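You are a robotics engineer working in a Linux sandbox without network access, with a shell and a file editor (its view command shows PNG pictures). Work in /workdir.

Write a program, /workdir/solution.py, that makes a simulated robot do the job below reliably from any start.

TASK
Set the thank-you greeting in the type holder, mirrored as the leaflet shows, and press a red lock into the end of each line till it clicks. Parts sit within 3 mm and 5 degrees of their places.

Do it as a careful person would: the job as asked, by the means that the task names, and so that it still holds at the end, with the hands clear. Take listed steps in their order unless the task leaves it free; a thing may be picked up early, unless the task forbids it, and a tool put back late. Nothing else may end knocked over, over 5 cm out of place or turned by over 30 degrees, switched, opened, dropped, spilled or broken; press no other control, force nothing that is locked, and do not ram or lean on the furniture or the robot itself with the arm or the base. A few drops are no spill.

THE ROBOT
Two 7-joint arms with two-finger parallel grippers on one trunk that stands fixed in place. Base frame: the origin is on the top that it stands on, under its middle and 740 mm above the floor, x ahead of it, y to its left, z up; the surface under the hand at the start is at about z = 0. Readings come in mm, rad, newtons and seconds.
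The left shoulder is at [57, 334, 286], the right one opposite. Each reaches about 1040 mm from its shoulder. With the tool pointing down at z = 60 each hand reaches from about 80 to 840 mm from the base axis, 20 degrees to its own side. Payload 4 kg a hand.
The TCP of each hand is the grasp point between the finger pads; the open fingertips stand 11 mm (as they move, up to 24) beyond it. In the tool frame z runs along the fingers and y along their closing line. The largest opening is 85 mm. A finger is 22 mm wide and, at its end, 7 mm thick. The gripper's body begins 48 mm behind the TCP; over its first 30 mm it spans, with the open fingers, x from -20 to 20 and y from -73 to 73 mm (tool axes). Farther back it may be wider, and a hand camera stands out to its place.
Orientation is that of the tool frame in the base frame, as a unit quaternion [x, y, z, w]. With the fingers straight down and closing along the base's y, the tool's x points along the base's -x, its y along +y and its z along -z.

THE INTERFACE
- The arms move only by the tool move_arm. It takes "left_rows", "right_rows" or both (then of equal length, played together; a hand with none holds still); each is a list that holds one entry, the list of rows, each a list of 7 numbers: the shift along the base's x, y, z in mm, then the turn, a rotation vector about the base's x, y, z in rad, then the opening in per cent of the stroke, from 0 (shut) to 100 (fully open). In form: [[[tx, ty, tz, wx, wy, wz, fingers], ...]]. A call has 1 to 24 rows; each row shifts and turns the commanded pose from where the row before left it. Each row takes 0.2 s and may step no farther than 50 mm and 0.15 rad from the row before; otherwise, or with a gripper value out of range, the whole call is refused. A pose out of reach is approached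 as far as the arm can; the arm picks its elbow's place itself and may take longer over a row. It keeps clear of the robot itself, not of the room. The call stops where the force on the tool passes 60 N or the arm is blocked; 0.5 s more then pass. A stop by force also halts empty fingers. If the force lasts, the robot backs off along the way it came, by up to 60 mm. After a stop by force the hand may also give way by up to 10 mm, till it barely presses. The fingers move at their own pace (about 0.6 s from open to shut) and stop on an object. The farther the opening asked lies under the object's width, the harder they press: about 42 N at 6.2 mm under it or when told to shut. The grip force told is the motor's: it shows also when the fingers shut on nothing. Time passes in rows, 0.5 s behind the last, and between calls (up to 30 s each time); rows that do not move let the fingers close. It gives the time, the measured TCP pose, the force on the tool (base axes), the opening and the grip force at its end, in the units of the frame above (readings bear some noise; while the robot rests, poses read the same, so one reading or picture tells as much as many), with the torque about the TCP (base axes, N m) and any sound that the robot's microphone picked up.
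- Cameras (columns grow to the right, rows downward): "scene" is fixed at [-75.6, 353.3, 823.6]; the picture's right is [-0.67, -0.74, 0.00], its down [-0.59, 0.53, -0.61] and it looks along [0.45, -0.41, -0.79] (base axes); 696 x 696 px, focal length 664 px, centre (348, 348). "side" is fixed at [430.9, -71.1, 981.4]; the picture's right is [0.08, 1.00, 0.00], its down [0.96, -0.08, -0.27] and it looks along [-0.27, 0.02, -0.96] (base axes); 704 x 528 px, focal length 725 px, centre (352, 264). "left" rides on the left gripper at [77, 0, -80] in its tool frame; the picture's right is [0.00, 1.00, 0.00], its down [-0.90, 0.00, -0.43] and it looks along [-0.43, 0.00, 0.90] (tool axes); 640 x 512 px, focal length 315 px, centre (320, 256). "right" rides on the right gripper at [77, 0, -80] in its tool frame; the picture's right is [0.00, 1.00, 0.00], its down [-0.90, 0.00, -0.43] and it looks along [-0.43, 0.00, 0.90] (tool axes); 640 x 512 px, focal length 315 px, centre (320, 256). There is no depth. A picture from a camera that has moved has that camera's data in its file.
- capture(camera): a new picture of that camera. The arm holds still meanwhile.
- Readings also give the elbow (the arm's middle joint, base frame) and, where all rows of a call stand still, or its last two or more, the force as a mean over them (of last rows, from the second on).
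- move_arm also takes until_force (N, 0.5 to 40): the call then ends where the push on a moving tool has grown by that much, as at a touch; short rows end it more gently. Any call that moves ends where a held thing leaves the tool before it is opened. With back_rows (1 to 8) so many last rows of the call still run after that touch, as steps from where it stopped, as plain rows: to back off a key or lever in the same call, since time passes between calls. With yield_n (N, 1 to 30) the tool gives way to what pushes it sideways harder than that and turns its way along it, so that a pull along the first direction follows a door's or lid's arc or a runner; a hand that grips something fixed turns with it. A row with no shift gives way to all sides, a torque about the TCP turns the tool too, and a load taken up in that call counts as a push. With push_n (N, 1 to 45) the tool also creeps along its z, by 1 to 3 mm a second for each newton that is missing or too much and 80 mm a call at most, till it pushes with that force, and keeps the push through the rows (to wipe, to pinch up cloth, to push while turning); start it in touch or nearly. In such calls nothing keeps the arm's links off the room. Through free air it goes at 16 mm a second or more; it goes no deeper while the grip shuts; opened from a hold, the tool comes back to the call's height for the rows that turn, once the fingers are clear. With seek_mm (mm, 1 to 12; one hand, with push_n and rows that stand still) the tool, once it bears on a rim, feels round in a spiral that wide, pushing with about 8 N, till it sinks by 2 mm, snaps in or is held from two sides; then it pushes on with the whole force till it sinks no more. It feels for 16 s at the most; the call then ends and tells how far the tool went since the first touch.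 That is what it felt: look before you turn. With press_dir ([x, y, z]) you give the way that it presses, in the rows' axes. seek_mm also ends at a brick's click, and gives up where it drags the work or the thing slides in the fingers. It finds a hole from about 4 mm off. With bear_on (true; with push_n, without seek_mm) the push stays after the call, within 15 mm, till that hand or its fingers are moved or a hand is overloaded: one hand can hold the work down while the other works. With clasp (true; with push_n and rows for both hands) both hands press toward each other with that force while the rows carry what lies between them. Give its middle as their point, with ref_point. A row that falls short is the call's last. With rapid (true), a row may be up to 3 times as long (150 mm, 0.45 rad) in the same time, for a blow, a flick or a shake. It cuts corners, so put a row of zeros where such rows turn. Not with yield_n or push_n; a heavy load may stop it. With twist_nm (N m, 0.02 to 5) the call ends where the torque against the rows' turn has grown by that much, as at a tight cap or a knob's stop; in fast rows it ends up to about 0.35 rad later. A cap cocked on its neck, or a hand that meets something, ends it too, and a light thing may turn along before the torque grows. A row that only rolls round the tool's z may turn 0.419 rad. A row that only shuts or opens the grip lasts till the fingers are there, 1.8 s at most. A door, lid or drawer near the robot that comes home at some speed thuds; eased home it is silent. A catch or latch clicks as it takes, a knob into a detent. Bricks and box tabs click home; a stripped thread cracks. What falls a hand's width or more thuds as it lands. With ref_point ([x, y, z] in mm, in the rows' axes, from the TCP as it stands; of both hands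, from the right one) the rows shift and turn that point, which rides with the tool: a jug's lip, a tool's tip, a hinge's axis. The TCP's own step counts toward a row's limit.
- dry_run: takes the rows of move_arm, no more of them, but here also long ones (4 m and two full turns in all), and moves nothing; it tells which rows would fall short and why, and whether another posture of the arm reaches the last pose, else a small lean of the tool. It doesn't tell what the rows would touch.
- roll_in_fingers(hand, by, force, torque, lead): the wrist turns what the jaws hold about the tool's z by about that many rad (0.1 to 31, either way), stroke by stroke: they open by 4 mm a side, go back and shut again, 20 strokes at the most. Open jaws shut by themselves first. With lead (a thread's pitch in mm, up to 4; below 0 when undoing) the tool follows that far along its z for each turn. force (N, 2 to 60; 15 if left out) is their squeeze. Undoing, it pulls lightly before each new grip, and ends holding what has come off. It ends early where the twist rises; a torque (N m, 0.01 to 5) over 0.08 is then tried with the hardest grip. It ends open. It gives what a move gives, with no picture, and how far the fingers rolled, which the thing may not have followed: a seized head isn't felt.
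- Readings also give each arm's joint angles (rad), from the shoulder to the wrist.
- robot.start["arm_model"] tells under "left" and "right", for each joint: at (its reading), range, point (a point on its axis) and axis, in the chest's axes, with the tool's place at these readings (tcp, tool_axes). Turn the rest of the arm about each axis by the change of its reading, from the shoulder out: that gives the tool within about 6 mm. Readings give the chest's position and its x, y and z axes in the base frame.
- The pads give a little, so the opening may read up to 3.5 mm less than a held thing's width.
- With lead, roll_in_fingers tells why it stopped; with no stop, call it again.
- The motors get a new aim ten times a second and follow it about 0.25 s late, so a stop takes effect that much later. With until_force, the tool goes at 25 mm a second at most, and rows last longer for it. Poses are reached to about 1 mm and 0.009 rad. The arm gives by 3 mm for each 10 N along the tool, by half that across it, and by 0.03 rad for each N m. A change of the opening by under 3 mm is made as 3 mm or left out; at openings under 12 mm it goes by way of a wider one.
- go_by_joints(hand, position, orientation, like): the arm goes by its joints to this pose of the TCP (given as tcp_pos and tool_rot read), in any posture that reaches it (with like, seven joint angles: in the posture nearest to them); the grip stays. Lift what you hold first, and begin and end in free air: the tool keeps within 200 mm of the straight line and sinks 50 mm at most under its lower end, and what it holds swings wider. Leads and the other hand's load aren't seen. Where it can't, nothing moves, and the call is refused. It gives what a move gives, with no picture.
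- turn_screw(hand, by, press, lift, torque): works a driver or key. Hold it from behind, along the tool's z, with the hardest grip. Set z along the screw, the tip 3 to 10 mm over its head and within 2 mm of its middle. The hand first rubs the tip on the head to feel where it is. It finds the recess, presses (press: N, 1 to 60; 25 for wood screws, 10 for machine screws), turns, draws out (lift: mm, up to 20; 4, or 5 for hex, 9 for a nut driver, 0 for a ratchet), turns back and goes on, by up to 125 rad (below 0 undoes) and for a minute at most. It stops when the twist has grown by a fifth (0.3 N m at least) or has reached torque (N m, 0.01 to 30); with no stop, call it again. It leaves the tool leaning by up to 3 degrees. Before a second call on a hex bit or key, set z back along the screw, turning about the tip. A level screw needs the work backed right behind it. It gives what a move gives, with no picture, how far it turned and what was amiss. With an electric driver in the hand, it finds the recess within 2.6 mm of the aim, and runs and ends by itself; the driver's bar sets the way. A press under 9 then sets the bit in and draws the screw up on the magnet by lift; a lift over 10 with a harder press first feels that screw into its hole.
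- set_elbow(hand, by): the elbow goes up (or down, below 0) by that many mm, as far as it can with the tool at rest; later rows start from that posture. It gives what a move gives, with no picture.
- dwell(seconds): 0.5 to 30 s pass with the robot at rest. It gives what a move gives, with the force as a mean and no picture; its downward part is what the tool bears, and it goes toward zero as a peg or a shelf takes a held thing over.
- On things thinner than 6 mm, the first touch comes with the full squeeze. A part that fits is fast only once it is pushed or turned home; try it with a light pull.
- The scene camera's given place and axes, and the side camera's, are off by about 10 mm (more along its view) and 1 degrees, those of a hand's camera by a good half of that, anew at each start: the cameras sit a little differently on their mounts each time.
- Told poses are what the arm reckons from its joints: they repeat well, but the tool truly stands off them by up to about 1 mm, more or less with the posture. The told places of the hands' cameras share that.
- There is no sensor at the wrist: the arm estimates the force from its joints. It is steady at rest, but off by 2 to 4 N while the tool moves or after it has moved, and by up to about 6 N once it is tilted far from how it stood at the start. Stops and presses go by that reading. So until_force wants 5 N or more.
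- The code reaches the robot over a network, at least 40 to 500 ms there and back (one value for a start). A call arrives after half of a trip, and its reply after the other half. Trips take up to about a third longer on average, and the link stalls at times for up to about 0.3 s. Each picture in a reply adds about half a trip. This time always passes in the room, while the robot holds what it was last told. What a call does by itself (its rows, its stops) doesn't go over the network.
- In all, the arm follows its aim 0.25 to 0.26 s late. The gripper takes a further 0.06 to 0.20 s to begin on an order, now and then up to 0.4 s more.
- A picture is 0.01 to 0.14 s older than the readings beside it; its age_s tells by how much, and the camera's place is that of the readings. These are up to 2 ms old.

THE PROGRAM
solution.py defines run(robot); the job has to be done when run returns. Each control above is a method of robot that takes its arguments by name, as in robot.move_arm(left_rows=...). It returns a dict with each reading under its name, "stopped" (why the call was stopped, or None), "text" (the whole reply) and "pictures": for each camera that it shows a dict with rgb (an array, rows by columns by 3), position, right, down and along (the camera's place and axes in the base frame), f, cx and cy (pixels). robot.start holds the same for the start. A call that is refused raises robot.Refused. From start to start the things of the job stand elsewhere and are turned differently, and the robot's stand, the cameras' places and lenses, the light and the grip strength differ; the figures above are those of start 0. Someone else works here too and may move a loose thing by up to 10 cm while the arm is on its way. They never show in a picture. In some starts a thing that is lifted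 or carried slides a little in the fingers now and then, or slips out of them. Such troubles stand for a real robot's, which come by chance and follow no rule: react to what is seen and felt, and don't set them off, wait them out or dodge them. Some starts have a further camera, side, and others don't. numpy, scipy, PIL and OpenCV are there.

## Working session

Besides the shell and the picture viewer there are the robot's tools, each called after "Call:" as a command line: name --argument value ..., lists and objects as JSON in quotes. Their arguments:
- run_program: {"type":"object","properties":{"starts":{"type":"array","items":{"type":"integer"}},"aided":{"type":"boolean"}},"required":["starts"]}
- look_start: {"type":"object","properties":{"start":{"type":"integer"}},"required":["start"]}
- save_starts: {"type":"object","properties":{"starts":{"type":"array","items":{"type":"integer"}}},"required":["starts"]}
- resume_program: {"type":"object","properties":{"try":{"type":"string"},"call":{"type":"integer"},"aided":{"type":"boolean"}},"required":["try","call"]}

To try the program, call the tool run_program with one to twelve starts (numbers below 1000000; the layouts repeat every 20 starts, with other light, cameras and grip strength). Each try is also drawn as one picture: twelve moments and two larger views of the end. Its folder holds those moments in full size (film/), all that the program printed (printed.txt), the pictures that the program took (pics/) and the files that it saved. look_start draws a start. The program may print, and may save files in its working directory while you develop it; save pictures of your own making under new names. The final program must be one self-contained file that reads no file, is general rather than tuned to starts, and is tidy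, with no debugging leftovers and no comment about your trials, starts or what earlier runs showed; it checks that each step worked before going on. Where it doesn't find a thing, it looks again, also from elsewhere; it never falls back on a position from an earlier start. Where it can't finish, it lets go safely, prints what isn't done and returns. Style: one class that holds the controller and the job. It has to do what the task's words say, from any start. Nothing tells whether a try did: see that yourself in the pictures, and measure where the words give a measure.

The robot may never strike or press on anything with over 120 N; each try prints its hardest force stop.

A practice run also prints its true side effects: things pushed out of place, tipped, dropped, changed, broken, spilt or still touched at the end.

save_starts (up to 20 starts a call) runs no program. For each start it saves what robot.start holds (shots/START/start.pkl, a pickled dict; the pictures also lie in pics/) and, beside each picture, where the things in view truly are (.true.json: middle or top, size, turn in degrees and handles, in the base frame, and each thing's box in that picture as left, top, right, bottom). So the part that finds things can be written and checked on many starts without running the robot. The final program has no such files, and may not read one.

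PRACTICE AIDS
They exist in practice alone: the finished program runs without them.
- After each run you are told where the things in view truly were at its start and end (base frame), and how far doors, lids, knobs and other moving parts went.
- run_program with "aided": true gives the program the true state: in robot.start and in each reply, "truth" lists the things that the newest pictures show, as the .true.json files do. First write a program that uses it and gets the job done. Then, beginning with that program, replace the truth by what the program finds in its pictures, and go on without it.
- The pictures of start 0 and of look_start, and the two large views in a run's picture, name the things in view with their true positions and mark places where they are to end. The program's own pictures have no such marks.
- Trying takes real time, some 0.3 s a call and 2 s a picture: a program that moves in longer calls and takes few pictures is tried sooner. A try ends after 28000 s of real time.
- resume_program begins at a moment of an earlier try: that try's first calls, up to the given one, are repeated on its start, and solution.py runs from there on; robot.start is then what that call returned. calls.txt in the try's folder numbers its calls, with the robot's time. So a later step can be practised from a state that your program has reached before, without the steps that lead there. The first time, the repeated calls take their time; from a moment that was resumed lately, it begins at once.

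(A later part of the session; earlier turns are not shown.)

```bash
cd /workdir; sed -n 1,520p dev/p2.py
```

```text
# ---------------------------------------------------------------- the arms

# A posture is seven joint angles, counted the same way round for both arms.
HANDS = {"left": 1, "right": -1}
SHOULDERS = {hand: np.array([60.0, 330.0 * side, 285.8]) for hand, side in HANDS.items()}
SENSES = {hand: np.array([-side, 1, side, 1, side, 1, side]) for hand, side in HANDS.items()}
UPPER_ARM, FOREARM, WRIST = 420.8, 314.4, 309.5
LIMITS = np.array([174.0, 125.0, 174.0, 144.0, 174.0, 116.0, 174.0])
PARKED = {hand: np.array([10.0 * side, -8, 0, 88, 0, 65, 0]) for hand, side in HANDS.items()}
ARM_RADIUS, POLE_RADIUS, COLUMN_RADIUS = 46.0, 20.0, 66.0


def tool_at(hand, posture):
    pose = shift(*SHOULDERS[hand])
    for axis, angle, length in zip((Z, Y, Z, Y, Z, Y, Z), posture,
                                   (0, UPPER_ARM, 0, FOREARM, 0, WRIST, 0)):
        pose = pose @ turn(axis, angle) @ shift(z=length)
    return pose @ turn(Z, 180)


def posture_for(hand, pose):
    """The posture that reaches the pose with the elbow up and the forearm least twisted."""
    arm = wrist_of(pose) - SHOULDERS[hand]
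    reach = np.linalg.norm(arm)
    cosines = (arm[2] / reach, (reach ** 2 + UPPER_ARM ** 2 - FOREARM ** 2) / (2 * reach * UPPER_ARM),
               (reach ** 2 - UPPER_ARM ** 2 - FOREARM ** 2) / (2 * UPPER_ARM * FOREARM))
    slope, lift, elbow = np.degrees(np.arccos(np.clip(cosines, -1, 1)))
    wrist = turn(Y, lift - slope - elbow) @ turn(Z, -bearing(arm)) @ pose
    way = 1 if wrist[0, 2] >= 0 else -1
    return np.array([bearing(arm), slope - lift, 0, elbow, bearing(way * wrist[:, 2]),
                     way * tilt(wrist), bearing(way * wrist[2, :2] * (1, -1))])


def strain(posture):
    """How awkward a posture is; infinite where it leaves no room to move."""
    elbow, bend, roll = posture[3], abs(posture[5]), abs(posture[6])
    if elbow < 18 or (abs(posture) > LIMITS - (0, 0, 0, 0, 0, 3, 3)).any():
        return np.inf
    return 4 * max(0, elbow - 139, (40 - elbow) / 3) + 3 * max(0, 10 - bend) + max(0, roll - 145)


def effort(start, goal):
    return 0.1 * abs(goal - start).max()


def wrist_of(pose):
    return apply(pose, -WRIST * Z)


def waypoints(hand, start, goal):
    """Postures between which the joints can go straight, while the TCP keeps near its line
    and the wrist does not swing out ahead, where the leaflet stands."""
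    first, *between, last = (tool_at(hand, posture) for posture in np.linspace(start, goal, 5))
    line = np.linspace(first, last, 5)[1:-1]
    strays = (between - line)[:, :3, 3]

    def swing(pose):
        return max(0, wrist_of(pose)[0] - max(wrist_of(first)[0], wrist_of(last)[0]))

    if (abs(strays).max() < 20 and max(map(swing, between)) < 25
            and strays[:, 2].min() > -max(3, min(first[2, 3], last[2, 3]) / 10 - 8)):
        return [goal]
    halfway = np.clip((start + goal) / 2, 1 - LIMITS, LIMITS - 1)

    def errors(posture):
        pose = tool_at(hand, posture)
        return np.r_[(pose - line[1])[:3, 3] * (1, 1, 5), rotation_between(pose, between[1]),
                     swing(pose), (posture - halfway) * (0.3, 0.3, 10, 0.3, 1, 0.3, 0.3)]

    middle = least_squares(errors, halfway, bounds=(-LIMITS, LIMITS), xtol=1e-4).x
    return waypoints(hand, start, middle) + waypoints(hand, middle, goal)


# ---------------------------------------------------------------- the hand and its grips

DOWN, CAMERA, STROKE = turn(Y, 180), np.array([77.0, 0.0, -80.0]), 85.0
BULK = [box(38, 98, -46, 46, -115, -68), box(-54, 54, -46, 46, -150, -76),
        box(-46, 46, -46, 46, -360, -150)]
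PAD, BITE, NIBBLE, PLAY, GAP, HOVER, EARLY = 11.0, 8.0, 4.0, 3.0, 2.5, 37.0, 4.5
TIP_PITCH, SET_PITCH = -30, 60
LOOSELY = (4, 4, 4, 10, 10, 6)
CLICKS = ("snap", "click")


def make_slots():
    """Every part's place in the holder, in the leaflet's order."""
    places = []
    for y, line in zip(LINE_Y, LINES):
        x = CHANNEL_X
        for kind in line:
            places.append((kind, shift(x - WIDTH[kind] / 2, y, FLOOR + BODY / 2)))
            x -= WIDTH[kind]
    places += [("lock", shift(LOCK_X, y, FLOOR + LOCK_HEIGHT / 2)) for y in LINE_Y]
    return [Record(index=index, kind=kind, pose=pose, filled=False, clicked=False)
            for index, (kind, pose) in enumerate(places)]


def raised(pose, by):
    return shift(z=by) @ pose


def over(pose, by):
    """A pose over a grip, from which the fingers come down in their own planes."""
    closing = pose[:3, 1]
    return shift(*by * unit(Z - closing[2] * closing)) @ pose


def hovering(pose):
    """The pose over a grip in which the hand, with what it holds, clears all the parts."""
    return over(pose, HOVER + 0.35 * (180 - tilt(pose)))


def alike(first, second, within, angle):
    return (np.linalg.norm((first - second)[:2, 3]) < within
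            and np.linalg.norm(rotation_between(first, second)) < angle)


def overlap(first, second):
    """Whether two parts are too close together to both be there."""
    return any(clearance(one.pose[None, :3, 3], solids_of([other])) < 5
               for one, other in ((first, second), (second, first)))


@functools.lru_cache
def hand_points(opening):
    """Points on the gripper's surface, close together on the fingers."""
    points = []
    for middle, half in gripper_boxes(opening) + BULK:
        step = 3.5 if half[0] < 12 else 12.0
        grid = np.stack(np.meshgrid(*[np.linspace(-1, 1, int(2 * h / step) + 2) for h in half]), -1)
        points.append(middle + half * grid[(abs(grid) == 1).any(-1)])
    return np.vstack(points)


def cramped(hand, pose, opening):
    """Whether the arm would come too near the robot's pole or the columns under its shoulders."""
    points = apply(pose, hand_points(opening))[:, :2]
    arm = np.linspace(SHOULDERS[hand], wrist_of(pose), 30)[:, :2]
    gaps = [np.linalg.norm(points - shoulder[:2], axis=1).min() - COLUMN_RADIUS
            for shoulder in SHOULDERS.values()]
    gaps += [np.linalg.norm(points, axis=1).min() - POLE_RADIUS, points[:, 0].min() + 10,
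             np.linalg.norm(arm, axis=1).min() - POLE_RADIUS - ARM_RADIUS]
    return min(gaps) < 0


def basis(closing, up):
    return frame(np.stack([np.cross(closing, up), closing, up], axis=1))


def make_grip(kind, up, closing, pitch, offset=0.0, bite=BITE):
    """A grip from above, in the part's own frame. A positive pitch lifts the camera."""
    half = SHAPES[kind].half
    width, top = 2 * half @ abs(closing), half @ abs(up)
    tip = max(top - bite, 1.7 + PAD * abs(np.sin(np.radians(pitch))) - top)
    pose = (basis(closing, up) @ shift(offset, 0, tip) @ DOWN @ turn(Y, pitch)
            @ shift(z=-fingertip(width)))
    play, cost = (PLAY / 2, 60) if bite == NIBBLE else (PLAY, 0)
    return Record(pose=pose, width=width, closing=closing, up=up, then_up=up,
                  play=play, cost=cost + 3 * abs(pitch))


def setting_grips(kind):
    """Grips with which a part goes into its line, clear of the part before it."""
    offset = max(0.0, 14 - WIDTH[kind] / 2 - (kind == "lock"))
    return [make_grip(kind, Z, way * Y, pitch, -way * offset, bite)
            for pitch, bite in ((0, BITE), (12, 7), (-12, 7), (24, 5.5), (-24, 5.5))
            for way in (1, -1)]


def closings(kind, up):
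    return [way * axis for axis in np.eye(3) for way in (1, -1)
            if not axis @ up and SHAPES[kind].half @ axis < 20]


def moving_grips(kind, up):
    """Grips that take a part elsewhere and leave it the same way up."""
    offsets = (0, -25, 25) if kind == "border" else (0, -7, 7)
    return [make_grip(kind, up, *how) for how in itertools.product(
        closings(kind, up), (0, 15, -15, 30, -30), offsets, (BITE, NIBBLE))]


def tipping_grips(kind, up):
    """Slanted grips that bring a fallen part a quarter turn nearer to upright.

    The border is too long to be held by its ends, so its way leads over standing on one.
    """
    grips = []
    for closing in closings(kind, up):
        then_up = np.cross(up, closing)
        if then_up[2] > up[2] or kind == "border" and then_up[0]:
            half = SHAPES[kind].half @ abs(then_up)
            offset = max(0.0, half - 15, 1.7 + PAD * np.sin(np.radians(SET_PITCH)) - half)
            grips.append(make_grip(kind, up, closing, TIP_PITCH, -offset))
            grips[-1].then_up = then_up
    return grips


def camera_over(point, height, yaw, slant, pitch):
    """The tool's pose from which the camera sees the point `slant` degrees off the vertical."""
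    return (level(*point, yaw) @ shift(-height * np.tan(np.radians(slant)), 0, height)
            @ DOWN @ turn(Y, pitch) @ shift(*-CAMERA))


# ---------------------------------------------------------------- the controller and the job

class Setback(Exception):
    """A step did not work out; the job goes on from a fresh look."""


class Hopeless(Exception):
    """The job cannot be finished."""


class Typesetter:
    def __init__(self, robot):
        self.robot, self.reading = robot, robot.start
        self.hand = "left"
        self.fingers = dict.fromkeys(HANDS, STROKE)
        self.mount = dict.fromkeys(HANDS, np.eye(4))
        self.slots = make_slots()
        self.holder, self.boards = None, []
        self.loose, self.doubtful = [], []
        self.held, self.misses, self.trouble_spots = None, [], []
        self.clicked = self.unsure = False

    # ------------------------------------------------------------ moving

    def tool(self):
        rotation = Rotation.from_quat(self.reading[self.hand + "_tool_rot"]).as_matrix()
        return frame(rotation, self.reading[self.hand + "_tcp_pos"])

    def posture(self):
        return np.degrees(self.reading[self.hand + "_joint angles"]) * SENSES[self.hand]

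    def opening(self):
        return self.reading[self.hand + "_grip_width"]

    def load(self):
        return self.reading[self.hand + "_ft_force"][2]

    def take_in(self, reading):
        """Notes a move's reply, and tells whether the arm went all the way."""
        self.reading = reading
        self.clicked |= any(sound in str(reading.get("heard")) for sound in CLICKS)
        if self.held and self.opening() < self.held.planned.width - 4:
            kind, self.held = self.held.kind, None
            raise Setback(f"the {kind} slipped out of the fingers")
        return not reading["stopped"]

    def play(self, steps, **options):
        """Plays steps, each a shift and a turn, until one is stopped."""
        fingers = 100 * self.fingers[self.hand] / STROKE
        rows = [[*map(float, step), fingers] for step in steps]
        calls = ({self.hand + "_rows": [rows[i:i + 24]]} for i in range(0, len(rows), 24))
        return all(self.take_in(self.robot.move_arm(**call, **options)) for call in calls)

    def move(self, goal, stride=20.0, **options):
        """A short, straight way."""
        tool = self.tool()
        rotation = rotation_between(tool, goal)
        count = int(max(distance(tool, goal) / stride, np.linalg.norm(rotation) / 4)) + 1
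        step = np.r_[(goal - tool)[:3, 3], np.radians(rotation)] / count
        return self.play([step] * count, **options)

    def go_by_joints(self, posture):
        pose = tool_at(self.hand, posture)
        return self.take_in(self.robot.go_by_joints(
            hand=self.hand, position=pose[:3, 3].tolist(),
            orientation=Rotation.from_matrix(pose[:3, :3]).as_quat().tolist(),
            like=np.radians(posture * SENSES[self.hand]).tolist()))

    def travel(self, goal):
        """A longer way: by the joints, which keeps the elbow up, and by rows where they refuse."""
        for _ in range(5):
            try:
                for posture in waypoints(self.hand, self.posture(), posture_for(self.hand, goal)):
                    if not self.go_by_joints(posture):
                        break
                break
            except self.robot.Refused:
                stretch = np.linspace(self.posture(), posture, 4)[1:]
                if not all(self.move(tool_at(self.hand, one)) for one in stretch) or self.at(goal):
                    break
        if not self.at(goal):
            self.misses.append(goal)
            raise Setback("the hand did not get where it was sent")

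    def at(self, goal, within=6.0, angle=3.0):
        tool = self.tool()
        return distance(tool, goal) < within and np.linalg.norm(rotation_between(tool, goal)) < angle

    def settle(self, goal):
        for _ in range(3):
            if not self.at(goal, 0.5, 0.35):
                self.move(goal)

    def lower(self, goal, beyond=0.0, force=8):
        """Goes down to the goal or a touch, and tells how far above the goal that was."""
        self.move(over(goal, -beyond), 4.5, until_force=force)
        return self.tool()[2, 3] - goal[2, 3]

    def rise_to(self, z):
        if self.tool()[2, 3] < z - 1:
            self.move(raised(self.tool(), z - self.tool()[2, 3]))

    def set_fingers(self, opening):
        if opening != self.fingers[self.hand]:
            self.fingers[self.hand] = opening
            self.play([np.zeros(6)])

    def park(self):
        self.rise_to(120)
        goal = tool_at(self.hand, PARKED[self.hand])
        if distance(self.tool(), goal) > 10:
            self.travel(goal)

    def use(self, hand):
        if hand != self.hand:
            self.park()
            self.hand = hand

    # ------------------------------------------------------------ what stands where

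    def in_holder(self, slot):
        return Record(kind=slot.kind, pose=self.holder.pose @ slot.pose)

    def seated(self, without=None):
        return [self.in_holder(slot) for slot in self.slots if slot.filled and slot is not without]

    def things(self, without=None):
        things = self.boards + self.loose + self.seated(without)
        things += [self.holder] if self.holder else []
        if self.held and without is not self.held:
            things.append(Record(kind=self.held.kind, pose=self.tool() @ inverse(self.held.grip)))
        return [thing for thing in things if thing is not without]

    def solids(self, without=None):
        return solids_of(self.things(without))

    def on_holder(self, point):
        return (abs(apply(inverse(self.holder.pose), point)[:2]) < (HOLDER_X, HOLDER_Y)).all()

    def floors(self, point):
        """The heights on which a part might rest at this point."""
        if self.on_holder(point):
            return [self.holder.pose[2, 3] + z for z in (FLOOR, RAIL, FLOOR + BODY + RELIEF)]
        for board in self.boards:
            if (abs(apply(inverse(board.pose), point)[:2]) < (BOARD_X, BOARD_Y)).all():
                return [BOARD_FLOOR]
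        return [0.0] if len(self.boards) == 2 else [0.0, BOARD_FLOOR]

    def bounds(self):
        """The corners of the space that the job's things take up."""
        if not self.holder:
            return np.array([AREA[0], AREA[2], 0]), np.array([AREA[1], AREA[3], 0])
        corners = np.vstack([box_corners(*solid) for solid in self.solids(self.held)])
        return corners.min(0), corners.max(0)

    def trespass(self, pose, bounds):
        """How far the hand reaches to where the leaflet, other things or walls may stand."""
        low, high = bounds
        x, y, z = apply(pose, hand_points(32)).T
        behind = np.minimum(x - high[0] - 20 - z / 2, 290 - z)
        beside = np.minimum(np.maximum(y - high[1], low[1] - y) - 20, 70 - z)
        walls = np.maximum(x - AREA[1] - 20, abs(y) - AREA[3])
        return max(0, 2 * behind.max(), beside.max(), 2 * walls.max())

    def cost_of(self, hand, pose, bounds, opening=32):
        """How ill a pose suits a hand; infinite if it cannot go there."""
        cost = max(strain(posture_for(hand, one)) for one in (pose, hovering(pose)))
        if cost == np.inf or cramped(hand, pose, opening):
            return np.inf
        misses = sum(alike(pose, miss, 5, 8) for miss in self.misses)
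        return cost + 3 * self.trespass(pose, bounds) + 150 * misses

    # ------------------------------------------------------------ looking

    def look(self):
        picture = self.robot.capture(camera=self.hand)["pictures"][self.hand]
        return make_view(picture, self.mount[self.hand], self.tool(), self.opening())

    def look_at(self, point, height, yaw=0.0, slant=0.0, hands=None, pitches=None):
        """A view of the point, with the camera turned as nearly to `yaw` as suits the arm."""
        bounds, options = self.bounds(), []
        height = max(height, bounds[1][2] - point[2] + 115)
        for hand, change, pitch in itertools.product(hands or [self.hand], range(-180, 180, 15),
                                                     pitches or [13.5 - slant]):
            pose = camera_over(point, height, yaw + change, slant, pitch)
            options.append((self.cost_of(hand, pose, bounds, STROKE) + 0.6 * abs(change)
                            + 0.5 * abs(pitch) + 50 * (hand != self.hand), hand, pose))
        cost, hand, pose = min(options, key=lambda option: option[0])
        if cost > 250:
            return None
        self.use(hand)
        if not self.held:
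            self.set_fingers(STROKE)
        self.travel(pose)
        return self.look()

    def spot_holder(self, view, slack):
        """The holder as the view shows it, wherever it stands; None if it does not."""
        guesses = holder_guesses(view) + ([self.holder.pose] if self.holder else [])
        inside = solids_of(slot for slot in self.slots if slot.filled)
        fits = [fit([view], "holder", guess, [(guess @ pose, half) for pose, half in inside], slack)
                for guess in guesses]
        return max((one for one in fits if one.support > 0.6), key=lambda one: one.support,
                   default=None)

    def find_holder(self, slack=(8, 8, 0.7, 0.1, 0.1, 3)):
        side = HANDS[self.hand]
        spots = [(self.holder.pose[:2, 3], 220)] if self.holder else []
        spots += [((250, 30 * side), 340), ((200, -100 * side), 260), ((250, 130 * side), 260),
                  ((300, -30 * side), 260), ((250, -230 * side), 300), ((250, 280 * side), 300)]
        for point, height in spots:
            view = self.look_at((*point, 0), height, 20 * side)
            found = view and self.spot_holder(view, slack)
            if found:
                self.holder = found
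                return view
        raise Setback("the holder is not to be seen")

    def track_holder(self, view):
        """Brings the holder's pose up to date, if the view shows it where it was."""
        found = fit([view], "holder", self.holder.pose, self.solids(self.holder),
                    (3, 3, 0.7, 0.1, 0.1, 2))
        if found.support > 0.5:
            self.holder = found
        return found.support > 0.5

    def calibrate(self):
        """Finds how the camera truly sits on the hand, from views all round the holder."""
        loosely, sightings = (10, 10, 12, 1.5, 1.5, 2), []
        self.mount[self.hand] = np.eye(4)
        views = [self.find_holder(loosely)]
        middle = np.r_[self.holder.pose[:2, 3], RAIL]
        azimuth = bearing(middle - SHOULDERS[self.hand])
        for turned, slant, aside in ((45, 28, 55), (135, -8, -55), (225, 28, 55), (315, -8, -55)):
            yaw = azimuth + turned * HANDS[self.hand]
            views.append(self.look_at(middle + aside * turn(Z, yaw)[:3, 1], 175, yaw, slant))
        for view in filter(None, views):
            found = self.spot_holder(view, loosely)
            if found:
                found = fit([view], "holder", found.pose, [], loosely, (2, 1.5))
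                sightings.append((view.told, inverse(view.camera) @ found.pose))

        def errors(values):
            holder = inverse(level(*values[6:8], 0, values[8]))
            gaps = [holder @ told @ twist(values[:6]) @ seen for told, seen in sightings]
            return np.concatenate([np.r_[gap[:3, 3] / 0.5, rotation_between(np.eye(4), gap) / 0.2]
                                   for gap in gaps])

        if len(sightings) < 4:
            raise Setback("too few views of the holder to calibrate the camera")
        best = least_squares(errors, np.r_[np.zeros(6), middle[:2], bearing(self.holder.pose[:, 0])])
        if abs(best.fun).max() > 5:
            raise Setback("the views of the holder do not agree")
        self.mount[self.hand] = twist(best.x[:6])
        self.holder = Record(kind="holder", pose=level(*best.x[6:8], 0, best.x[8]))

    def match(self, views, kind, pose, solids, slack, axes=np.eye(3)):
        """Fits a part to the views. `sure` suits a new find, `fair` a part that was expected."""
        part = fit(views, kind, pose, solids, slack, axes=axes)
        like = np.mean([likeness(view, kind, part.pose, solids) for view in views])
        part.sure = part.support > 0.5 and like > (0.85 if kind == "lock" else 0.76)
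        part.fair = part.support > 0.45 and part.overall > 0.55 and like > 0.55
        part.score = like + part.overall
        return part

    def match_resting(self, views, kind, guess, solids):
        """Fits a part that lies flat on what is under it, or else leans on something."""
        floors, parts = self.floors(guess[:3, 3]), []
        for floor in floors:
            pose = flattened(guess)
            pose[:3, 3] = slide_to_height(views[0], guess[:3, 3], floor + underside(kind, pose))
            parts.append(self.match(views, kind, pose, solids, (3, 3, 0.25, 0.2, 0.2, 6)))
        flat = max(parts, key=lambda part: part.score)
        if flat.sure and flat.overall > 0.7 or flat.score < 0.8 and leaning(guess) < 4:
            return flat
        parts = [self.match(views, kind, guess, solids, (4, 4, 0.3, 10, 10, 6))]
        tipped = self.match(views, kind, flat.pose, solids, LOOSELY)
        if leaning(tipped.pose) > 5:
            parts.append(tipped)
        parts = [part for part in parts if part.score > flat.score + 0.12
                 and part.pose[2, 3] - underside(kind, part.pose) > floors[0] - 2
                 and clearance(apply(part.pose, SHAPES[kind].points), solids) < 5]
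        return max(parts, key=lambda part: part.score, default=flat)

    def colour_of(self, view, kind, parts):
        """Where the view has this kind's colour: 1, or 1/2 where it may be something else's."""
        mask = {"lock": view.red, "heart": view.red | view.wood}.get(kind, view.wood)
        known = view.gripper + solids_of(parts + self.seated())
        known += placed(self.holder.pose, SHAPES["holder"].patches)
        for board in self.boards if kind != "lock" else ():
            known += placed(board.pose, SHAPES["board"].rims)
        return np.float32(mask * (1 - 0.5 * covered(view, known, 1.0)))

    def blocks_in(self, view, solids):
        parts = [self.match_resting([view], kind, guess, solids)
                 for kind, guess in glyph_guesses(view, BOARD_FLOOR + BODY + RELIEF / 2)
                 if likeness(view, kind, guess, solids) > 0.4]
        found = []
        for part in sorted(parts, key=lambda part: -part.score):
            taken = solids_of(found + self.seated())
            if part.sure and (not taken or clearance(part.pose[None, :3, 3], taken) > 5):
                found.append(part)
        return found

    def locks_in(self, view, solids, blocks):
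        mask, plan, found = self.colour_of(view, "lock", blocks), plan_of(view, 15), []
        red = (pick_up_colours(mask, plan.pixels) > 0.75) & plan.seen
        thickness = cv2.distanceTransform(red.astype(np.uint8), cv2.DIST_L2, 5)
        for at in peaks(cv2.GaussianBlur(thickness, (0, 0), 2), 2.2, 8, 12):
            point = plan.points[tuple(at)]
            parts = [self.match_resting([view], "lock", guess, solids + solids_of(blocks))
                     for guess in flat_guesses(view, mask, "lock", point, self.floors(point)[0])]
            best = max((part for part in parts if part.sure), key=lambda part: part.score,
                       default=None)
            if best and all(distance(best.pose, other.pose) > 12 for other in found):
```

```bash
cd /workdir; sed -n 520,1045p dev/p2.py
```

```text
            if best and all(distance(best.pose, other.pose) > 12 for other in found):
                found.append(best)
        return found

    def survey(self, view):
        """Takes note of the boards and loose parts; a part on the bare table must show twice."""
        if len(self.boards) < 2:
            self.boards += [board for board in find_boards(view, self.solids())
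                            if all(distance(board.pose, known.pose) > 100 for known in self.boards)]
        solids = solids_of([self.holder] + self.boards + self.seated())
        blocks = self.blocks_in(view, solids)
        for part in blocks + self.locks_in(view, solids, blocks):
            before = [old for old in self.loose + self.doubtful if overlap(old, part)]
            again = [old for old in before
                     if old.kind == part.kind and distance(old.pose, part.pose) < 6]
            if part.kind == "lock" and any(old.checked for old in again):
                continue
            for old in before:
                self.forget(old)
            part.checked = part.kind != "lock"
            on_table = self.floors(part.pose[:3, 3])[0] == 0
            (self.doubtful if on_table and not again else self.loose).append(part)

    def survey_at(self, spot, height, yaw, hands=HANDS):
        view = self.look_at((*spot, 0), height, yaw, hands=hands)
        if view:
            self.survey(view)
        return view

    def forget(self, part):
        self.loose = [other for other in self.loose if other is not part]
        self.doubtful = [other for other in self.doubtful if other is not part]

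    def candidates(self, kind):
        return [part for part in self.loose if part.kind == kind]

    def missing(self, kind):
        wanted = sum(slot.kind == kind and not slot.filled for slot in self.slots)
        return len(self.candidates(kind)) < wanted

    def search(self, kind):
        """Looks from one place after another until all parts of this kind are known."""
        low, high = self.bounds()
        spots = [thing.pose[:2, 3] for thing in self.boards + [self.holder]]
        grid = [(x, y) for x in (160, high[0] - 40) for y in np.linspace(low[1], high[1], 5)]
        near = np.clip((self.trouble_spots or spots)[-1], low[:2], high[:2] - (40, 0))
        spots = sorted(spots + grid, key=lambda spot: np.linalg.norm(spot - near))
        noticed = []
        for yaw, spot in [(180, near), (0, near), *itertools.product((0, 180), spots)]:
            view = self.survey_at(spot, 220, yaw)
            for part in self.doubtful:
                if part.kind == kind and self.missing(kind):
                    self.survey_at(part.pose[:2, 3] - (30, 0), 190, yaw)
                    self.forget(part)
            points = blots(view, self.colour_of(view, kind, self.loose), kind) if view else []
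            for point in sorted(points, key=lambda point: np.linalg.norm(point[:2] - near)):
                # The leaflet's pictures seem to move from view to view, and parts do not.
                before = sum(np.linalg.norm(point - old) < 18 for old in noticed)
                before -= int(point[0] > high[0])
                noticed.append(point)
                if self.missing(kind) and before in (0, 1):
                    self.examine(kind, point, 60 * before)
            if not self.missing(kind):
                return
        if not self.candidates(kind):
            raise Hopeless(f"no {kind} is to be seen")

    def identify(self, views, kind, point):
        """How a part of this kind lies near the point, by the views that show its colour there."""
        around = [box(*np.ravel(point[:, None] + (-12, 12)))]
        masks = [self.colour_of(view, kind, self.loose) for view in views]
        sights = [(view, mask) for view, mask in zip(views, masks)
                  if (mask[covered(view, placed(np.eye(4), around))] == 1).sum() > 50]
        if len(sights) < 2:
            return None
        (views, masks), solids = zip(*sights), self.solids()
        best = max((self.match(views, kind, guess, solids, LOOSELY)
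                    for guess in free_guesses(views, masks, kind, point)),
                   key=lambda part: part.score)
        part = self.match_resting(views, kind, best.pose, solids)
        return part if part.fair and clearance(part.pose[None, :3, 3], solids) > 4 else None

    def examine(self, kind, point, turned=0):
        """Looks at the point from three sides, and notes how a part of this kind lies there."""
        self.use(min(HANDS, key=lambda hand: 50 * (hand != self.hand)
                     + strain(posture_for(hand, level(*point, 180) @ shift(z=50) @ DOWN))))
        roll = 120 if self.posture()[6] < 0 else -120
        yaws = bearing(point - SHOULDERS[self.hand]) + 180 + turned + np.array([roll, 0, -roll])
        views = []
        for yaw, aside in zip(yaws, (0, 55, -55)):
            view = self.look_at(point, 135, yaw, 38, HANDS, (0, -25))
            if view and any(distance(view.camera, old.camera) < 40 for old in views):
                view = self.look_at(point + aside * Y, 135, yaw, 38, HANDS, (0, -25))
            views += [view] if view else []
        self.loose = [part for part in self.loose
                      if part.kind != kind or distance(part.pose, shift(*point)) > 12]
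        part = self.identify(views, kind, point)
        if part:
            part.checked = True
            self.loose = [old for old in self.loose if not overlap(old, part)] + [part]
        else:
            for view in views:
                self.survey(view)

    def confirm(self, view, part):
        """Refits a loose part in a close view; surveys the view if the part is not there."""
        angles = (0, 90, 180, 270) if part.kind != "lock" and tilt(part.pose) > 60 else (0,)
        found = max((self.match_resting([view], part.kind, part.pose @ turn(Z, angle),
                                        self.solids(part)) for angle in angles),
                    key=lambda one: one.score + 0.1 * alike(one.pose, part.pose, 20, 20))
        if not found.fair:
            self.forget(part)
            self.survey(view)
            raise Setback(f"the {part.kind} is not where it was")
        part.pose = found.pose

    def check_held(self, view):
        """Brings the grip up to date, as the part may have slid in the fingers."""
        tool, kind = self.tool(), self.held.kind
        middle = inverse(self.held.grip)[:3, 3]

        def slid(x, z, angle):
            slide = shift(x, 0, z) @ shift(*middle) @ turn(Y, angle) @ shift(*-middle)
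            return self.match([view], kind, tool @ slide @ inverse(self.held.grip), [],
                              (2, 0.5, 1, 0.3, 3, 0.5), tool[:3, :3])

        best = slid(0, 0, 0)
        if not best.fair or best.overall < 0.66:
            slides = itertools.product((0, -3, 3), (0, 3), (0, -10, 10))
            rival = max(itertools.starmap(slid, slides), key=lambda one: one.score)
            best = rival if rival.score > best.score + 0.08 else best
        if best.fair:
            self.held.grip = inverse(best.pose) @ tool

    # ------------------------------------------------------------ planning

    def room(self, pose, opening, solids):
        """The clearance round the gripper at this pose."""
        points = apply(pose, hand_points(opening))
        points = points[points[:, 2] < 60]
        return min(points[:, 2].min(), clearance(points, solids)) if len(points) else 30.0

    def picks(self, part, pose, grips):
        """The ways to take the part, were it at this pose, with each hand."""
        solids, bounds = self.solids(part), self.bounds()
        for grip in grips:
            room = self.room(pose @ grip.pose, grip.width + 2 * grip.play, solids)
            for hand in HANDS if room > grip.play / 3 else ():
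                cost = (self.cost_of(hand, pose @ grip.pose, bounds) + grip.cost
                        + 10 * max(0, 3 - room) + 30 * (hand != self.hand))
                if cost < np.inf:
                    yield Record(cost=cost, hand=hand, grip=grip, part=part, pose=pose)

    def setting_moves(self, part, pose, slot):
        """Moves that take an upright part from this pose straight to its slot."""
        if tilt(pose) > 30:
            return
        solids, bounds, target = self.solids(part), self.bounds(), self.in_holder(slot).pose
        for angle in (0, 180) if part.kind in SAME_BOTH_WAYS else (0,):
            for move in self.picks(part, pose @ turn(Z, angle), setting_grips(part.kind)):
                start, end = move.pose @ move.grip.pose, target @ move.grip.pose
                move.cost += (self.cost_of(move.hand, end, bounds) + 0.05 * distance(start, end)
                              + effort(posture_for(move.hand, start), posture_for(move.hand, end)))
                if move.cost < np.inf and self.room(end, DEPTH, solids) > 0.5:
                    move.target, move.slot = target, slot
                    yield move

    def free_spots(self, part):
        """Flat places with room for a part, each with a cost, and what stands round them."""
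        corners = np.vstack([box_corners(*solid) for solid in solids_of(self.boards + [self.holder])])
        walls = [(pose, half) for pose, half in self.solids(part) if pose[2, 3] + half[2] > 7]
        spots = []
        for x in np.arange(140, corners[:, 0].max() - 30, 20):
            for y in np.arange(corners[:, 1].min() + 30, corners[:, 1].max() - 30, 20):
                floors, room = self.floors((x, y, 0)), clearance(np.array([[x, y, 8.0]]), walls)
                cost = min(strain(posture_for(hand, level(x, y, 40, 180) @ DOWN)) for hand in HANDS)
                if len(floors) < 3 and room > 18 and cost < np.inf:
                    cost += 2 * max(0, 42 - room) + 20 * (floors[0] == 0) + 100 * (len(floors) - 1)
                    spots.append((cost, np.array([x, y, floors[0]])))
        return spots, walls

    def put_downs(self, hand, part, grip, up, start):
        """Poses in which the hand can put the part down with this side up, the best first."""
        spots, walls = self.free_spots(part)
        solids, bounds, options = self.solids(part), self.bounds(), []
        rest = inverse(basis(grip.closing, up))
        rests = [level(0, 0, underside(part.kind, rest), yaw) @ rest for yaw in range(0, 360, 15)]
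        posture = posture_for(hand, start)
        for (cost, spot), rest in itertools.product(spots, rests):
            target = shift(*spot) @ rest
            then = posture_for(hand, target @ grip.pose)
            cost += strain(then) + effort(posture, then) + 0.15 * distance(start, target)
            if cost < 250:
                options.append((cost, strain(then), target))
        for _, cost, target in sorted(options, key=lambda option: option[0]):
            end = target @ grip.pose
            if (self.cost_of(hand, end, bounds) < cost + 40
                    and clearance(apply(target, SHAPES[part.kind].points), walls) > 5
                    and self.room(end, grip.width + 2 * PLAY, solids) > 1.0):
                yield target

    def within_grasp(self, part, pose, slot):
        """Whether the next move could go on from this pose."""
        if tilt(pose) < 30:
            return any(move.cost < 130 for move in self.setting_moves(part, pose, slot))
        return any(True for move in self.picks(part, pose, tipping_grips(part.kind, upward(pose)))
                   if move.cost < 170 for _ in self.targets_of(move))

    def targets_of(self, move):
        return self.put_downs(move.hand, move.part, move.grip, move.grip.then_up,
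                              move.pose @ move.grip.pose)

    def staging_moves(self, parts, grips, limit, slot=None):
        """Moves that put one of the parts down elsewhere, ready for its slot if that is given."""
        picks = [move for part in parts
                 for move in self.picks(part, part.pose, grips(part.kind, upward(part.pose)))
                 if move.cost < limit]
        best = {}
        for move in sorted(picks, key=lambda move: move.cost):
            best.setdefault((id(move.part), move.hand, *move.grip.closing), move)
        for move in best.values():
            for target in itertools.islice(self.targets_of(move), 120):
                if slot:
                    helps = (not alike(target, move.pose, 20, 20)
                             and self.within_grasp(move.part, target, slot))
                else:
                    helps = distance(target, move.pose) > 60
                if helps:
                    yield Record(**vars(move), target=target, slot=None)

    def plan(self, slot):
        """The next move for a slot: set its part, stand it up, shift it, or clear its way."""
        parts = self.candidates(slot.kind)
        parts = [part for part in parts if self.on_holder(part.pose[:3, 3])] or parts
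        direct = [move for part in parts for move in self.setting_moves(part, part.pose, slot)]
        direct.sort(key=lambda move: move.cost)
        fallen = [part for part in parts if tilt(part.pose) > 30]
        neighbours = [other for other in self.loose for part in parts if other is not part
                      and clearance(other.pose[None, :3, 3], solids_of([part])) < 40]
        for limit in (200, 450):
            for move in itertools.chain((move for move in direct if move.cost < limit),
                                        self.staging_moves(fallen, tipping_grips, limit, slot),
                                        self.staging_moves(fallen, tipping_grips, limit),
                                        self.staging_moves(parts, moving_grips, limit, slot),
                                        self.staging_moves(neighbours, moving_grips, limit)):
                return move
        for part in parts + neighbours:
            self.forget(part)
        self.misses.clear()
        raise Setback(f"there seems to be no way to take the {slot.kind}")

    # ------------------------------------------------------------ handling the parts

    def pick(self, move):
        part, grip = move.part, move.grip
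        part.pose = move.pose
        self.use(move.hand)
        self.set_fingers(grip.width + 2 * grip.play)
        self.travel(hovering(part.pose @ grip.pose))
        self.confirm(self.look(), part)
        if not alike(part.pose, move.pose, 10, 15):
            raise Setback(f"the {part.kind} lies otherwise than it seemed")
        goal = part.pose @ grip.pose
        self.move(over(goal, 26))
        landed = self.lower(goal) > 2.5
        if not landed:
            self.set_fingers(0)
        if landed or abs(self.opening() - grip.width) > 3:
            self.misses.append(goal)
            self.set_fingers(grip.width + 2 * grip.play)
            self.move(hovering(goal))
            self.forget(part)
            self.survey(self.look())
            raise Setback(f"the fingers missed the {part.kind}")
        off = (inverse(goal) @ self.tool())[:3, 3]
        self.forget(part)
        self.held = Record(kind=part.kind, grip=grip.pose @ shift(off[0], 0, off[2]), planned=grip)
        self.move(hovering(goal))

    def release(self, play):
        """Lets go and rises; the part counts as loose until it is seen in its slot."""
        part = Record(kind=self.held.kind, pose=self.tool() @ inverse(self.held.grip), checked=True)
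        opening, self.held = self.held.planned.width + 2 * play, None
        self.loose.append(part)
        self.set_fingers(opening)
        self.move(hovering(self.tool()))
        return part

    def put_down(self, target):
        hover = hovering(target @ self.held.grip)
        self.rise_to(hover[2, 3])
        self.travel(raised(hover, np.clip(self.tool()[2, 3] - hover[2, 3], 0, 110)))
        self.check_held(self.look())
        goal = target @ self.held.grip
        self.misses.append(goal)
        self.move(over(goal, 26))
        if self.lower(goal, 8) > EARLY:
            raise Setback(f"something is in the way under the {self.held.kind}")
        part = self.release(PLAY)
        part.pose = flattened(raised(part.pose, target[2, 3] - part.pose[2, 3]))

    def set_aside(self):
        """Puts what the hand still holds down on a free spot."""
        grip = self.held.planned
        for up in (grip.then_up, grip.up):
            for target in self.put_downs(self.hand, self.held, grip, up, self.tool()):
                return self.put_down(target)
        raise Hopeless(f"there is no room to put the {self.held.kind} down")

    def sight_slot(self, entry):
        """Brings the part over its slot and looks at both it and the holder."""
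        for _ in range(3):
            self.travel(hovering(self.holder.pose @ entry @ self.held.grip))
            view = self.look()
            self.check_held(view)
            if self.track_holder(view):
                return
            self.find_holder()
        raise Setback("the holder does not show well from over the slot")

    def seat(self, slot):
        """Lowers the held part into its line and slides a block up to the one before it."""
        lock = slot.kind == "lock"
        entry = slot.pose @ shift(0 if lock else -GAP)
        for aside in (0, 0, 0.8, -0.8):
            self.sight_slot(entry)
            goal = self.holder.pose @ entry @ shift(y=aside) @ self.held.grip
            over_rails = raised(goal, RAIL - FLOOR + 2.5)
            if self.room(goal, DEPTH, self.solids(self.held)) < 0:
                raise Setback(f"the {slot.kind} has slid too far in the fingers")
            self.move(raised(goal, 28))
            if self.lower(over_rails) < 2:
                self.settle(over_rails)
                if -3.5 < self.lower(goal, 6, 12 if lock else 8) < EARLY:
                    break
            self.move(hovering(goal))
        else:
            raise Setback(f"the {slot.kind} does not go into its line")
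        if not lock:
            snug = self.holder.pose @ slot.pose @ shift(0.5, aside) @ self.held.grip
            self.move(raised(snug, self.tool()[2, 3] - snug[2, 3] + 0.3), 1.5)
        part = self.release(2.0)
        view = self.look()
        self.track_holder(view)
        self.confirm(view, part)

    def lag(self, part, slot):
        """How far back from the slot its part sits in the line; infinite if it is not in it."""
        target = self.in_holder(slot).pose
        x, _, z = (inverse(target) @ part.pose)[:3, 3]
        angles = (0, 180) if slot.kind in SAME_BOTH_WAYS else (0,)
        lined_up = any(alike(part.pose @ turn(Z, angle), target @ shift(x), 3, 6) for angle in angles)
        return -x if lined_up and x < 4 and abs(z) < (5 if slot.kind == "lock" else 3) else np.inf

    def in_place(self, part, slot):
        return self.lag(part, slot) < (np.inf if slot.kind == "lock" else 2.3)

    def in_line(self, slot):
        """The loose part of the slot's kind that sits in its line, if there is one."""
        parts = [part for part in self.candidates(slot.kind) if self.lag(part, slot) < np.inf]
        return min(parts, key=lambda part: self.lag(part, slot), default=None)

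    def fill(self, slot):
        """Makes one move toward the slot's part sitting in it."""
        if self.missing(slot.kind):
            self.search(slot.kind)
        for part in self.candidates(slot.kind):
            if not part.checked:
                self.examine(part.kind, part.pose[:3, 3])
        if self.candidates(slot.kind) and not self.in_line(slot):
            move = self.plan(slot)
            self.pick(move)
            self.clicked = False
            if move.slot:
                self.seat(slot)
            else:
                self.put_down(move.target)
        part = self.in_line(slot)
        if part and self.in_place(part, slot):
            self.forget(part)
            slot.filled = True
        elif part:
            self.close_up(slot)

    def point_at(self, spot):
        """Brings the shut fingers of the better placed hand over a spot; tells their goal."""
        goals = [(hand, spot @ turn(Z, angle) @ DOWN @ shift(z=-fingertip(0)))
                 for hand in HANDS for angle in (0, 180)]
        hand, goal = min(goals, key=lambda one: self.cost_of(*one, self.bounds())
                         + 100 * (one[0] != self.hand)
                         + 100 * (not alike(one[1], self.tool(), 20, 20)))
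        self.use(hand)
        self.set_fingers(0)
        self.travel(raised(goal, 48 - spot[2, 3]))
        return goal

    def close_up(self, slot):
        """Pushes the blocks that have slid back in a line up to the arrow end again."""
        line = [other for other in self.slots[slot.index:]
                if other.kind != "lock" and other.pose[1, 3] == slot.pose[1, 3]]
        line = list(itertools.takewhile(lambda other: other.filled or self.in_line(other), line))
        last = line[-1]
        way = 4.5 + (0 if last.filled else self.lag(self.in_line(last), last))
        start = self.point_at(self.in_holder(last).pose @ shift(
            0.5 - way - WIDTH[last.kind] / 2 - PAD, 0, RAIL + 3.5 - last.pose[2, 3]))
        if self.lower(start) > 2:
            raise Setback(f"something is in the way behind the {last.kind}")
        self.settle(start)
        along = self.holder.pose[:3, 0]
        self.move(shift(*way * along) @ start, 2.0)
        self.move(shift(*(way - 2) * along) @ start)
        self.move(hovering(self.tool()))
        for other in line:
            self.forget(self.in_line(other))
            other.filled = True
        self.unsure = True

    def press(self, slot):
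        """Presses a lock home with the shut fingers, a little harder each time, till it clicks."""
        goal = self.point_at(self.in_holder(slot).pose @ shift(-5.5, 0, LOCK_HEIGHT / 2))
        self.lower(goal, 5)
        depth, unloaded = 0, min(0, self.load())
        while not self.clicked and depth < 22 and self.load() - unloaded < 49:
            if not self.play([(0, 0, -2.5, 0, 0, 0), np.zeros(6)]):
                break
            depth += 2.5
        self.play([(0, 0, depth + 5, 0, 0, 0)])
        self.move(hovering(goal))
        if not self.clicked:
            raise Setback("the lock has not clicked")

    # ------------------------------------------------------------ the job

    def persist(self, step, *arguments, tries=3):
        for attempt in range(tries):
            try:
                if attempt:
                    self.rise_to(85)
                return step(*arguments)
            except (Setback, self.robot.Refused) as setback:
                print(f"Trying again: {setback}.")
                self.unsure = True
                self.trouble_spots.append(self.tool()[:2, 3])
        raise Hopeless(f"{step.__name__} failed {tries} times")

    def explore(self):
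        """Calibrates each hand's camera and looks over the things on its side."""
        for self.hand in HANDS:
            self.rise_to(380)
        for hand, side in HANDS.items():
            self.use(hand)
            self.persist(self.calibrate)
            self.persist(self.survey_at, (250, 200 * side), 290, 20 * side, [hand])

    def inspect(self):
        """Looks the holder over: a slot stays filled if its part shows in it or is covered."""
        unseen = [slot for slot in self.slots if slot.filled and not slot.clicked]
        for yaw in (0, 180, 90):
            view = self.look_at(self.holder.pose[:3, 3], 190, yaw)
            if not view or not self.track_holder(view):
                view = self.find_holder()
            parts = [self.match_resting([view], slot.kind, self.in_holder(slot).pose,
                                        self.solids(slot)) for slot in unseen]
            unseen = [slot for slot, part in zip(unseen, parts)
                      if not part.fair or not self.in_place(part, slot)]
            if not unseen:
                break
        self.survey(view)
        for slot in self.undone()[:1]:
            if self.missing(slot.kind):
                self.search(slot.kind)
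        on_top = solids_of(part for part in self.loose if self.on_holder(part.pose[:3, 3]))
        for slot in unseen:
            face = raised(self.in_holder(slot).pose, BODY)[None, :3, 3]
            slot.filled = bool(on_top) and clearance(face, on_top) < 15
        self.unsure = bool(unseen)

    def undone(self):
        return [slot for slot in self.slots
                if not slot.filled or slot.kind == "lock" and not slot.clicked]

    def advance(self):
        """Takes the next step of the job: the blocks line by line, then the locks."""
        if self.held:
            self.set_aside()
        if self.unsure:
            self.inspect()
        for slot in self.undone()[:1]:
            if not slot.filled:
                self.fill(slot)
            if slot.filled and slot.kind == "lock":
                if not self.clicked:
                    self.press(slot)
                slot.clicked, self.clicked = True, False
            self.unsure |= not self.undone()

    def withdraw(self):
        """Lets go of anything held, on whatever is under it, and takes the hand away."""
        if self.held:
            self.lower(raised(self.tool(), -self.tool()[2, 3]))
            self.release(PLAY)
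        self.park()

    def run(self):
        try:
            self.explore()
            for _ in range(5 * len(self.slots)):
                if self.undone() or self.unsure:
                    self.persist(self.advance, tries=8)
        except Hopeless as trouble:
            print(f"Giving up: {trouble}.")
        try:
            self.persist(self.withdraw)
        except Hopeless as trouble:
            print(f"The hand is not clear: {trouble}.")
        undone = ", ".join(slot.kind for slot in self.undone())
        print(f"Not done: {undone}." if undone else "The greeting is set and locked.")


def run(robot):
    Typesetter(robot).run()
```

```bash
cd /workdir/dev; cp p1.py p1_019.bak; cp p2.py p2_019.bak; grep -n "wrap(" *.py | head; grep -n "edge_errors\|project(.*camera)" p1.py p2.py tail.py drops*.py; cat tail.py; awk 'length>100{print FILENAME": "FNR": "length}' p1.py p2.py; grep -n "self.match(\|self.room(\|self.trespass(" p2.py
```

```text
p1.py:77:def wrap(angle):
tail.py:31:def _wrap(name, before=None, after=None):
tail.py:41:_wrap('calibrate', after=lambda s, r: _note('calibrated', s.hand, _six(s.mount[s.hand]), _p(s.holder.pose)))
tail.py:42:_wrap('survey', before=lambda s, v: _M and _note('   last', *[_f(m) for m in sorted(_M, key=lambda m: -m.score)[:2]]), after=lambda s, r, v: _note('survey', s.hand, *['\n      ' + _f(p) + d for L, d in ((s.boards, ''), (s.loose, ''), (s.doubtful, ' ?')) for p in L if hasattr(p, 'matches') and p.matches[0].view is v]) or _M.clear())
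tail.py:43:_wrap('plan', after=lambda s, m, slot: _note('PLAN', slot.kind, m.hand, m.part.kind, _p(m.pose), '->', 'slot' if m.slot else _p(m.target), 'gripcost', m.grip.cost, 'cost %.0f' % m.cost, *[posture_for(m.hand, p @ m.grip.pose)[4:].round().astype(int).tolist() for p in (m.pose, m.target)]))
tail.py:50:_wrap('match', after=lambda s, r, *a: _M.append(r))
tail.py:51:_wrap('inspect', before=lambda s: _M.clear(), after=lambda s, r: _note('inspect', [sl.kind for sl in s.slots if sl.filled], 'min', min([round(m.score, 2) for m in _M if m.fair] + [9])))
tail.py:64:_wrap('examine', before=lambda s, k, p, *a: _note('examine', k, np.round(p)))
tail.py:65:_wrap('identify', before=lambda s, *a: _M.clear(), after=lambda s, r, v, k, p: _note('      =>', _f(r) if r else None, '|', *_rivals(), _truth(p)))
tail.py:66:_wrap('close_up', before=lambda s, sl: _note('CLOSE UP', sl.kind, '%.1f' % s.lag(s.in_line(sl), sl)))
p1.py:424:def edge_errors(match, pose, camera=None):
p1.py:425:    pixels = project(match.view, apply(pose, match.points), camera)
p1.py:452:            errors = np.concatenate([edge_errors(match, pose) for match in matches])


# ======================= development only
import pickle as _pk, time as _tm, traceback as _tb
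_plain_run = run
class _Rec:
    def __init__(s, r):
        s.r, s.start, s.Refused, s.log = r, r.start, r.Refused, [('start', {}, {k: v for k, v in r.start.items() if k != 'pictures'})]
        s.t = 0
    def __getattr__(s, name):
        def call(**kw):
            try:
                o = getattr(s.r, name)(**kw)
            except s.Refused as e:
                s.log.append((name, kw, str(e))); _note('REFUSED', name, str(e)[:200]); raise
            s.t = o.get('time_s', s.t)
            s.log.append((name, kw, o))
            if name == 'dry_run' and 'every row' not in o['text']: _note('dry:', o['text'][:260].replace('\n', ' | '))
            if name in ('move_arm', 'go_by_joints'):
                if o['stopped'] and 'as much as was asked' not in o['stopped']: _note('STOP', o['stopped'][:200])
                if o.get('heard'): _note('heard', o['heard'], [o[h + '_ft_force'] for h in HANDS])
                if 'out of reach' in o['text']: _note('SHORT', [l for l in o['text'].split('\n') if 'reach' in l][0][:200])
            return o
        return call
_R = None
_LOG = []
def _note(*a):
    _LOG.append('[%d %.0fs] ' % (len(_R.log) - 1, _R.t) + ' '.join(str(x) for x in a))
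def _p(T): return '(%.1f %.1f %.1f y%.1f t%.1f)' % (*T[:3, 3], bearing(T[:, 0] if abs(T[2, 0]) < .7 else -T[:, 2]), tilt(T))
def _f(f): return '%s%s s%.2f o%.2f l%.2f' % (f.kind, _p(f.pose), f.support, f.overall, getattr(f, 'score', f.overall) - f.overall)
def _wrap(name, before=None, after=None):
    old = getattr(Typesetter, name)
    def new(self, *a, **k):
        if before: before(self, *a, **k)
        r = old(self, *a, **k)
        if after: after(self, r, *a, **k)
        return r
    new.__name__ = name
    setattr(Typesetter, name, new)
def _six(T): return np.round(np.r_[T[:3, 3], rotation_between(np.eye(4), T)], 2).tolist()
_wrap('calibrate', after=lambda s, r: _note('calibrated', s.hand, _six(s.mount[s.hand]), _p(s.holder.pose)))
_wrap('survey', before=lambda s, v: _M and _note('   last', *[_f(m) for m in sorted(_M, key=lambda m: -m.score)[:2]]), after=lambda s, r, v: _note('survey', s.hand, *['\n      ' + _f(p) + d for L, d in ((s.boards, ''), (s.loose, ''), (s.doubtful, ' ?')) for p in L if hasattr(p, 'matches') and p.matches[0].view is v]) or _M.clear())
_wrap('plan', after=lambda s, m, slot: _note('PLAN', slot.kind, m.hand, m.part.kind, _p(m.pose), '->', 'slot' if m.slot else _p(m.target), 'gripcost', m.grip.cost, 'cost %.0f' % m.cost, *[posture_for(m.hand, p @ m.grip.pose)[4:].round().astype(int).tolist() for p in (m.pose, m.target)]))
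_M = []
_ls = least_squares
def least_squares(f, x, **k):
    r = _ls(f, x, **k)
    if not k: _note('residual', abs(r.fun).max().round(1))
    return r
_wrap('match', after=lambda s, r, *a: _M.append(r))
_wrap('inspect', before=lambda s: _M.clear(), after=lambda s, r: _note('inspect', [sl.kind for sl in s.slots if sl.filled], 'min', min([round(m.score, 2) for m in _M if m.fair] + [9])))
def _truth(point):
    for n, k, o in _R.log[::-1]:
        if isinstance(o, dict) and o.get('truth'):
            T = o['truth']; T = T['things'] if isinstance(T, dict) else T
            t = min(T, key=lambda t: np.linalg.norm(np.subtract(t['centre'], point)))
            return 'TRUE %s %s y%s t%s %s' % (t['name'], t['centre'], t.get('yaw'), t.get('tilt'), t.get('foot_top_z'))
    return ''
def _up(T): return 'up%s lean%.0f' % (upward(T).astype(int).tolist(), leaning(T))
def _rivals():
    L = sorted([m for m in _M if len(m.matches) > 1], key=lambda m: -m.score)
    R = [m for m in L if abs(upward(m.pose) - upward(L[0].pose))[2] > 0.5 or m.pose[:3, 2] @ L[0].pose[:3, 2] < 0.5]
    return [_f(m) + ' ' + _up(m.pose) for m in L[:1] + R[:1]]
_wrap('examine', before=lambda s, k, p, *a: _note('examine', k, np.round(p)))
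_wrap('identify', before=lambda s, *a: _M.clear(), after=lambda s, r, v, k, p: _note('      =>', _f(r) if r else None, '|', *_rivals(), _truth(p)))
_wrap('close_up', before=lambda s, sl: _note('CLOSE UP', sl.kind, '%.1f' % s.lag(s.in_line(sl), sl)))
_wrap('search', before=lambda s, k: _note('search', k))
_wrap('go_by_joints', after=lambda s, r, q: r and abs(s.posture() - q).max() > 12 and _note('POSTURE', s.hand, q.round(), s.posture().round()))
_wrap('confirm', before=lambda s, v, p, **k: (_M.clear(), _note('  confirm', p.kind, _p(p.pose))), after=lambda s, r, v, p, **k: _note('      ->', *[_f(m) for m in sorted(_M, key=lambda m: -m.score)[:2]], 'H', _six(inverse(s.holder.pose) @ p.pose) if distance(s.holder.pose, p.pose) < 95 else ''))
_G = []
_wrap('check_held', before=lambda s, v: (_M.clear(), _G.append(s.held.grip)), after=lambda s, r, v: _note('  held', len(_M), _f(max(_M, key=lambda m: m.score)), 'change', _six(inverse(s.held.grip) @ _G[-1])))
_wrap('track_holder', after=lambda s, r, v: _note('  holder', r, _f(s.holder) if r else ''))
_wrap('lower', after=lambda s, r, g, *a: _note('  lower %.1f' % r, 'xy', np.round((s.tool() - g)[:2, 3], 1), 'touch' if s.reading['stopped'] else ''))
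_wrap('set_fingers', after=lambda s, r, o: _note('  fingers', o, s.opening(), s.reading[s.hand + '_ft_force']))
#DROPS
def run(robot):
    global _R
    _R = _Rec(robot)
    global print
    _print = print
    print = lambda *a: (_note('PRINT', *a), _print('[%d]' % (len(_R.log) - 1), *a))
    t = _tm.process_time()
    try:
        _plain_run(_R)
    except Exception:
        _note(_tb.format_exc()); _print(_tb.format_exc()[-600:])
    finally:
        _print('cpu %.0f s, sim %.0f s, calls %d' % (_tm.process_time() - t, _R.t, len(_R.log)))
        open('notes.txt', 'w').write('\n'.join(_LOG) + '\n')
        if type(robot).__name__ != 'Replay':
            for _, _, o in _R.log:
                if isinstance(o, dict):
                    for p in o.get('pictures', {}).values():
                        p['rgb'] = cv2.imencode('.png', np.asarray(p['rgb'], np.uint8))[1]
            _pk.dump(_R.log, open('log.pkl', 'wb'))
p1.py: 554: 103
p1.py: 577: 101
p2.py: 27: 102
p2.py: 292: 101
p2.py: 456: 101
p2.py: 689: 102
p2.py: 871: 102
376:        return cost + 3 * self.trespass(pose, bounds) + 150 * misses
477:            parts.append(self.match(views, kind, pose, solids, (3, 3, 0.25, 0.2, 0.2, 6)))
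481:        parts = [self.match(views, kind, guess, solids, (4, 4, 0.3, 10, 10, 6))]
482:        tipped = self.match(views, kind, flat.pose, solids, LOOSELY)
596:        best = max((self.match(views, kind, guess, solids, LOOSELY)
643:            return self.match([view], kind, tool @ slide @ inverse(self.held.grip), [],
666:            room = self.room(pose @ grip.pose, grip.width + 2 * grip.play, solids)
683:                if move.cost < np.inf and self.room(end, DEPTH, solids) > 0.5:
718:                    and self.room(end, grip.width + 2 * PLAY, solids) > 1.0):
848:            if self.room(goal, DEPTH, self.solids(self.held)) < 0:
```

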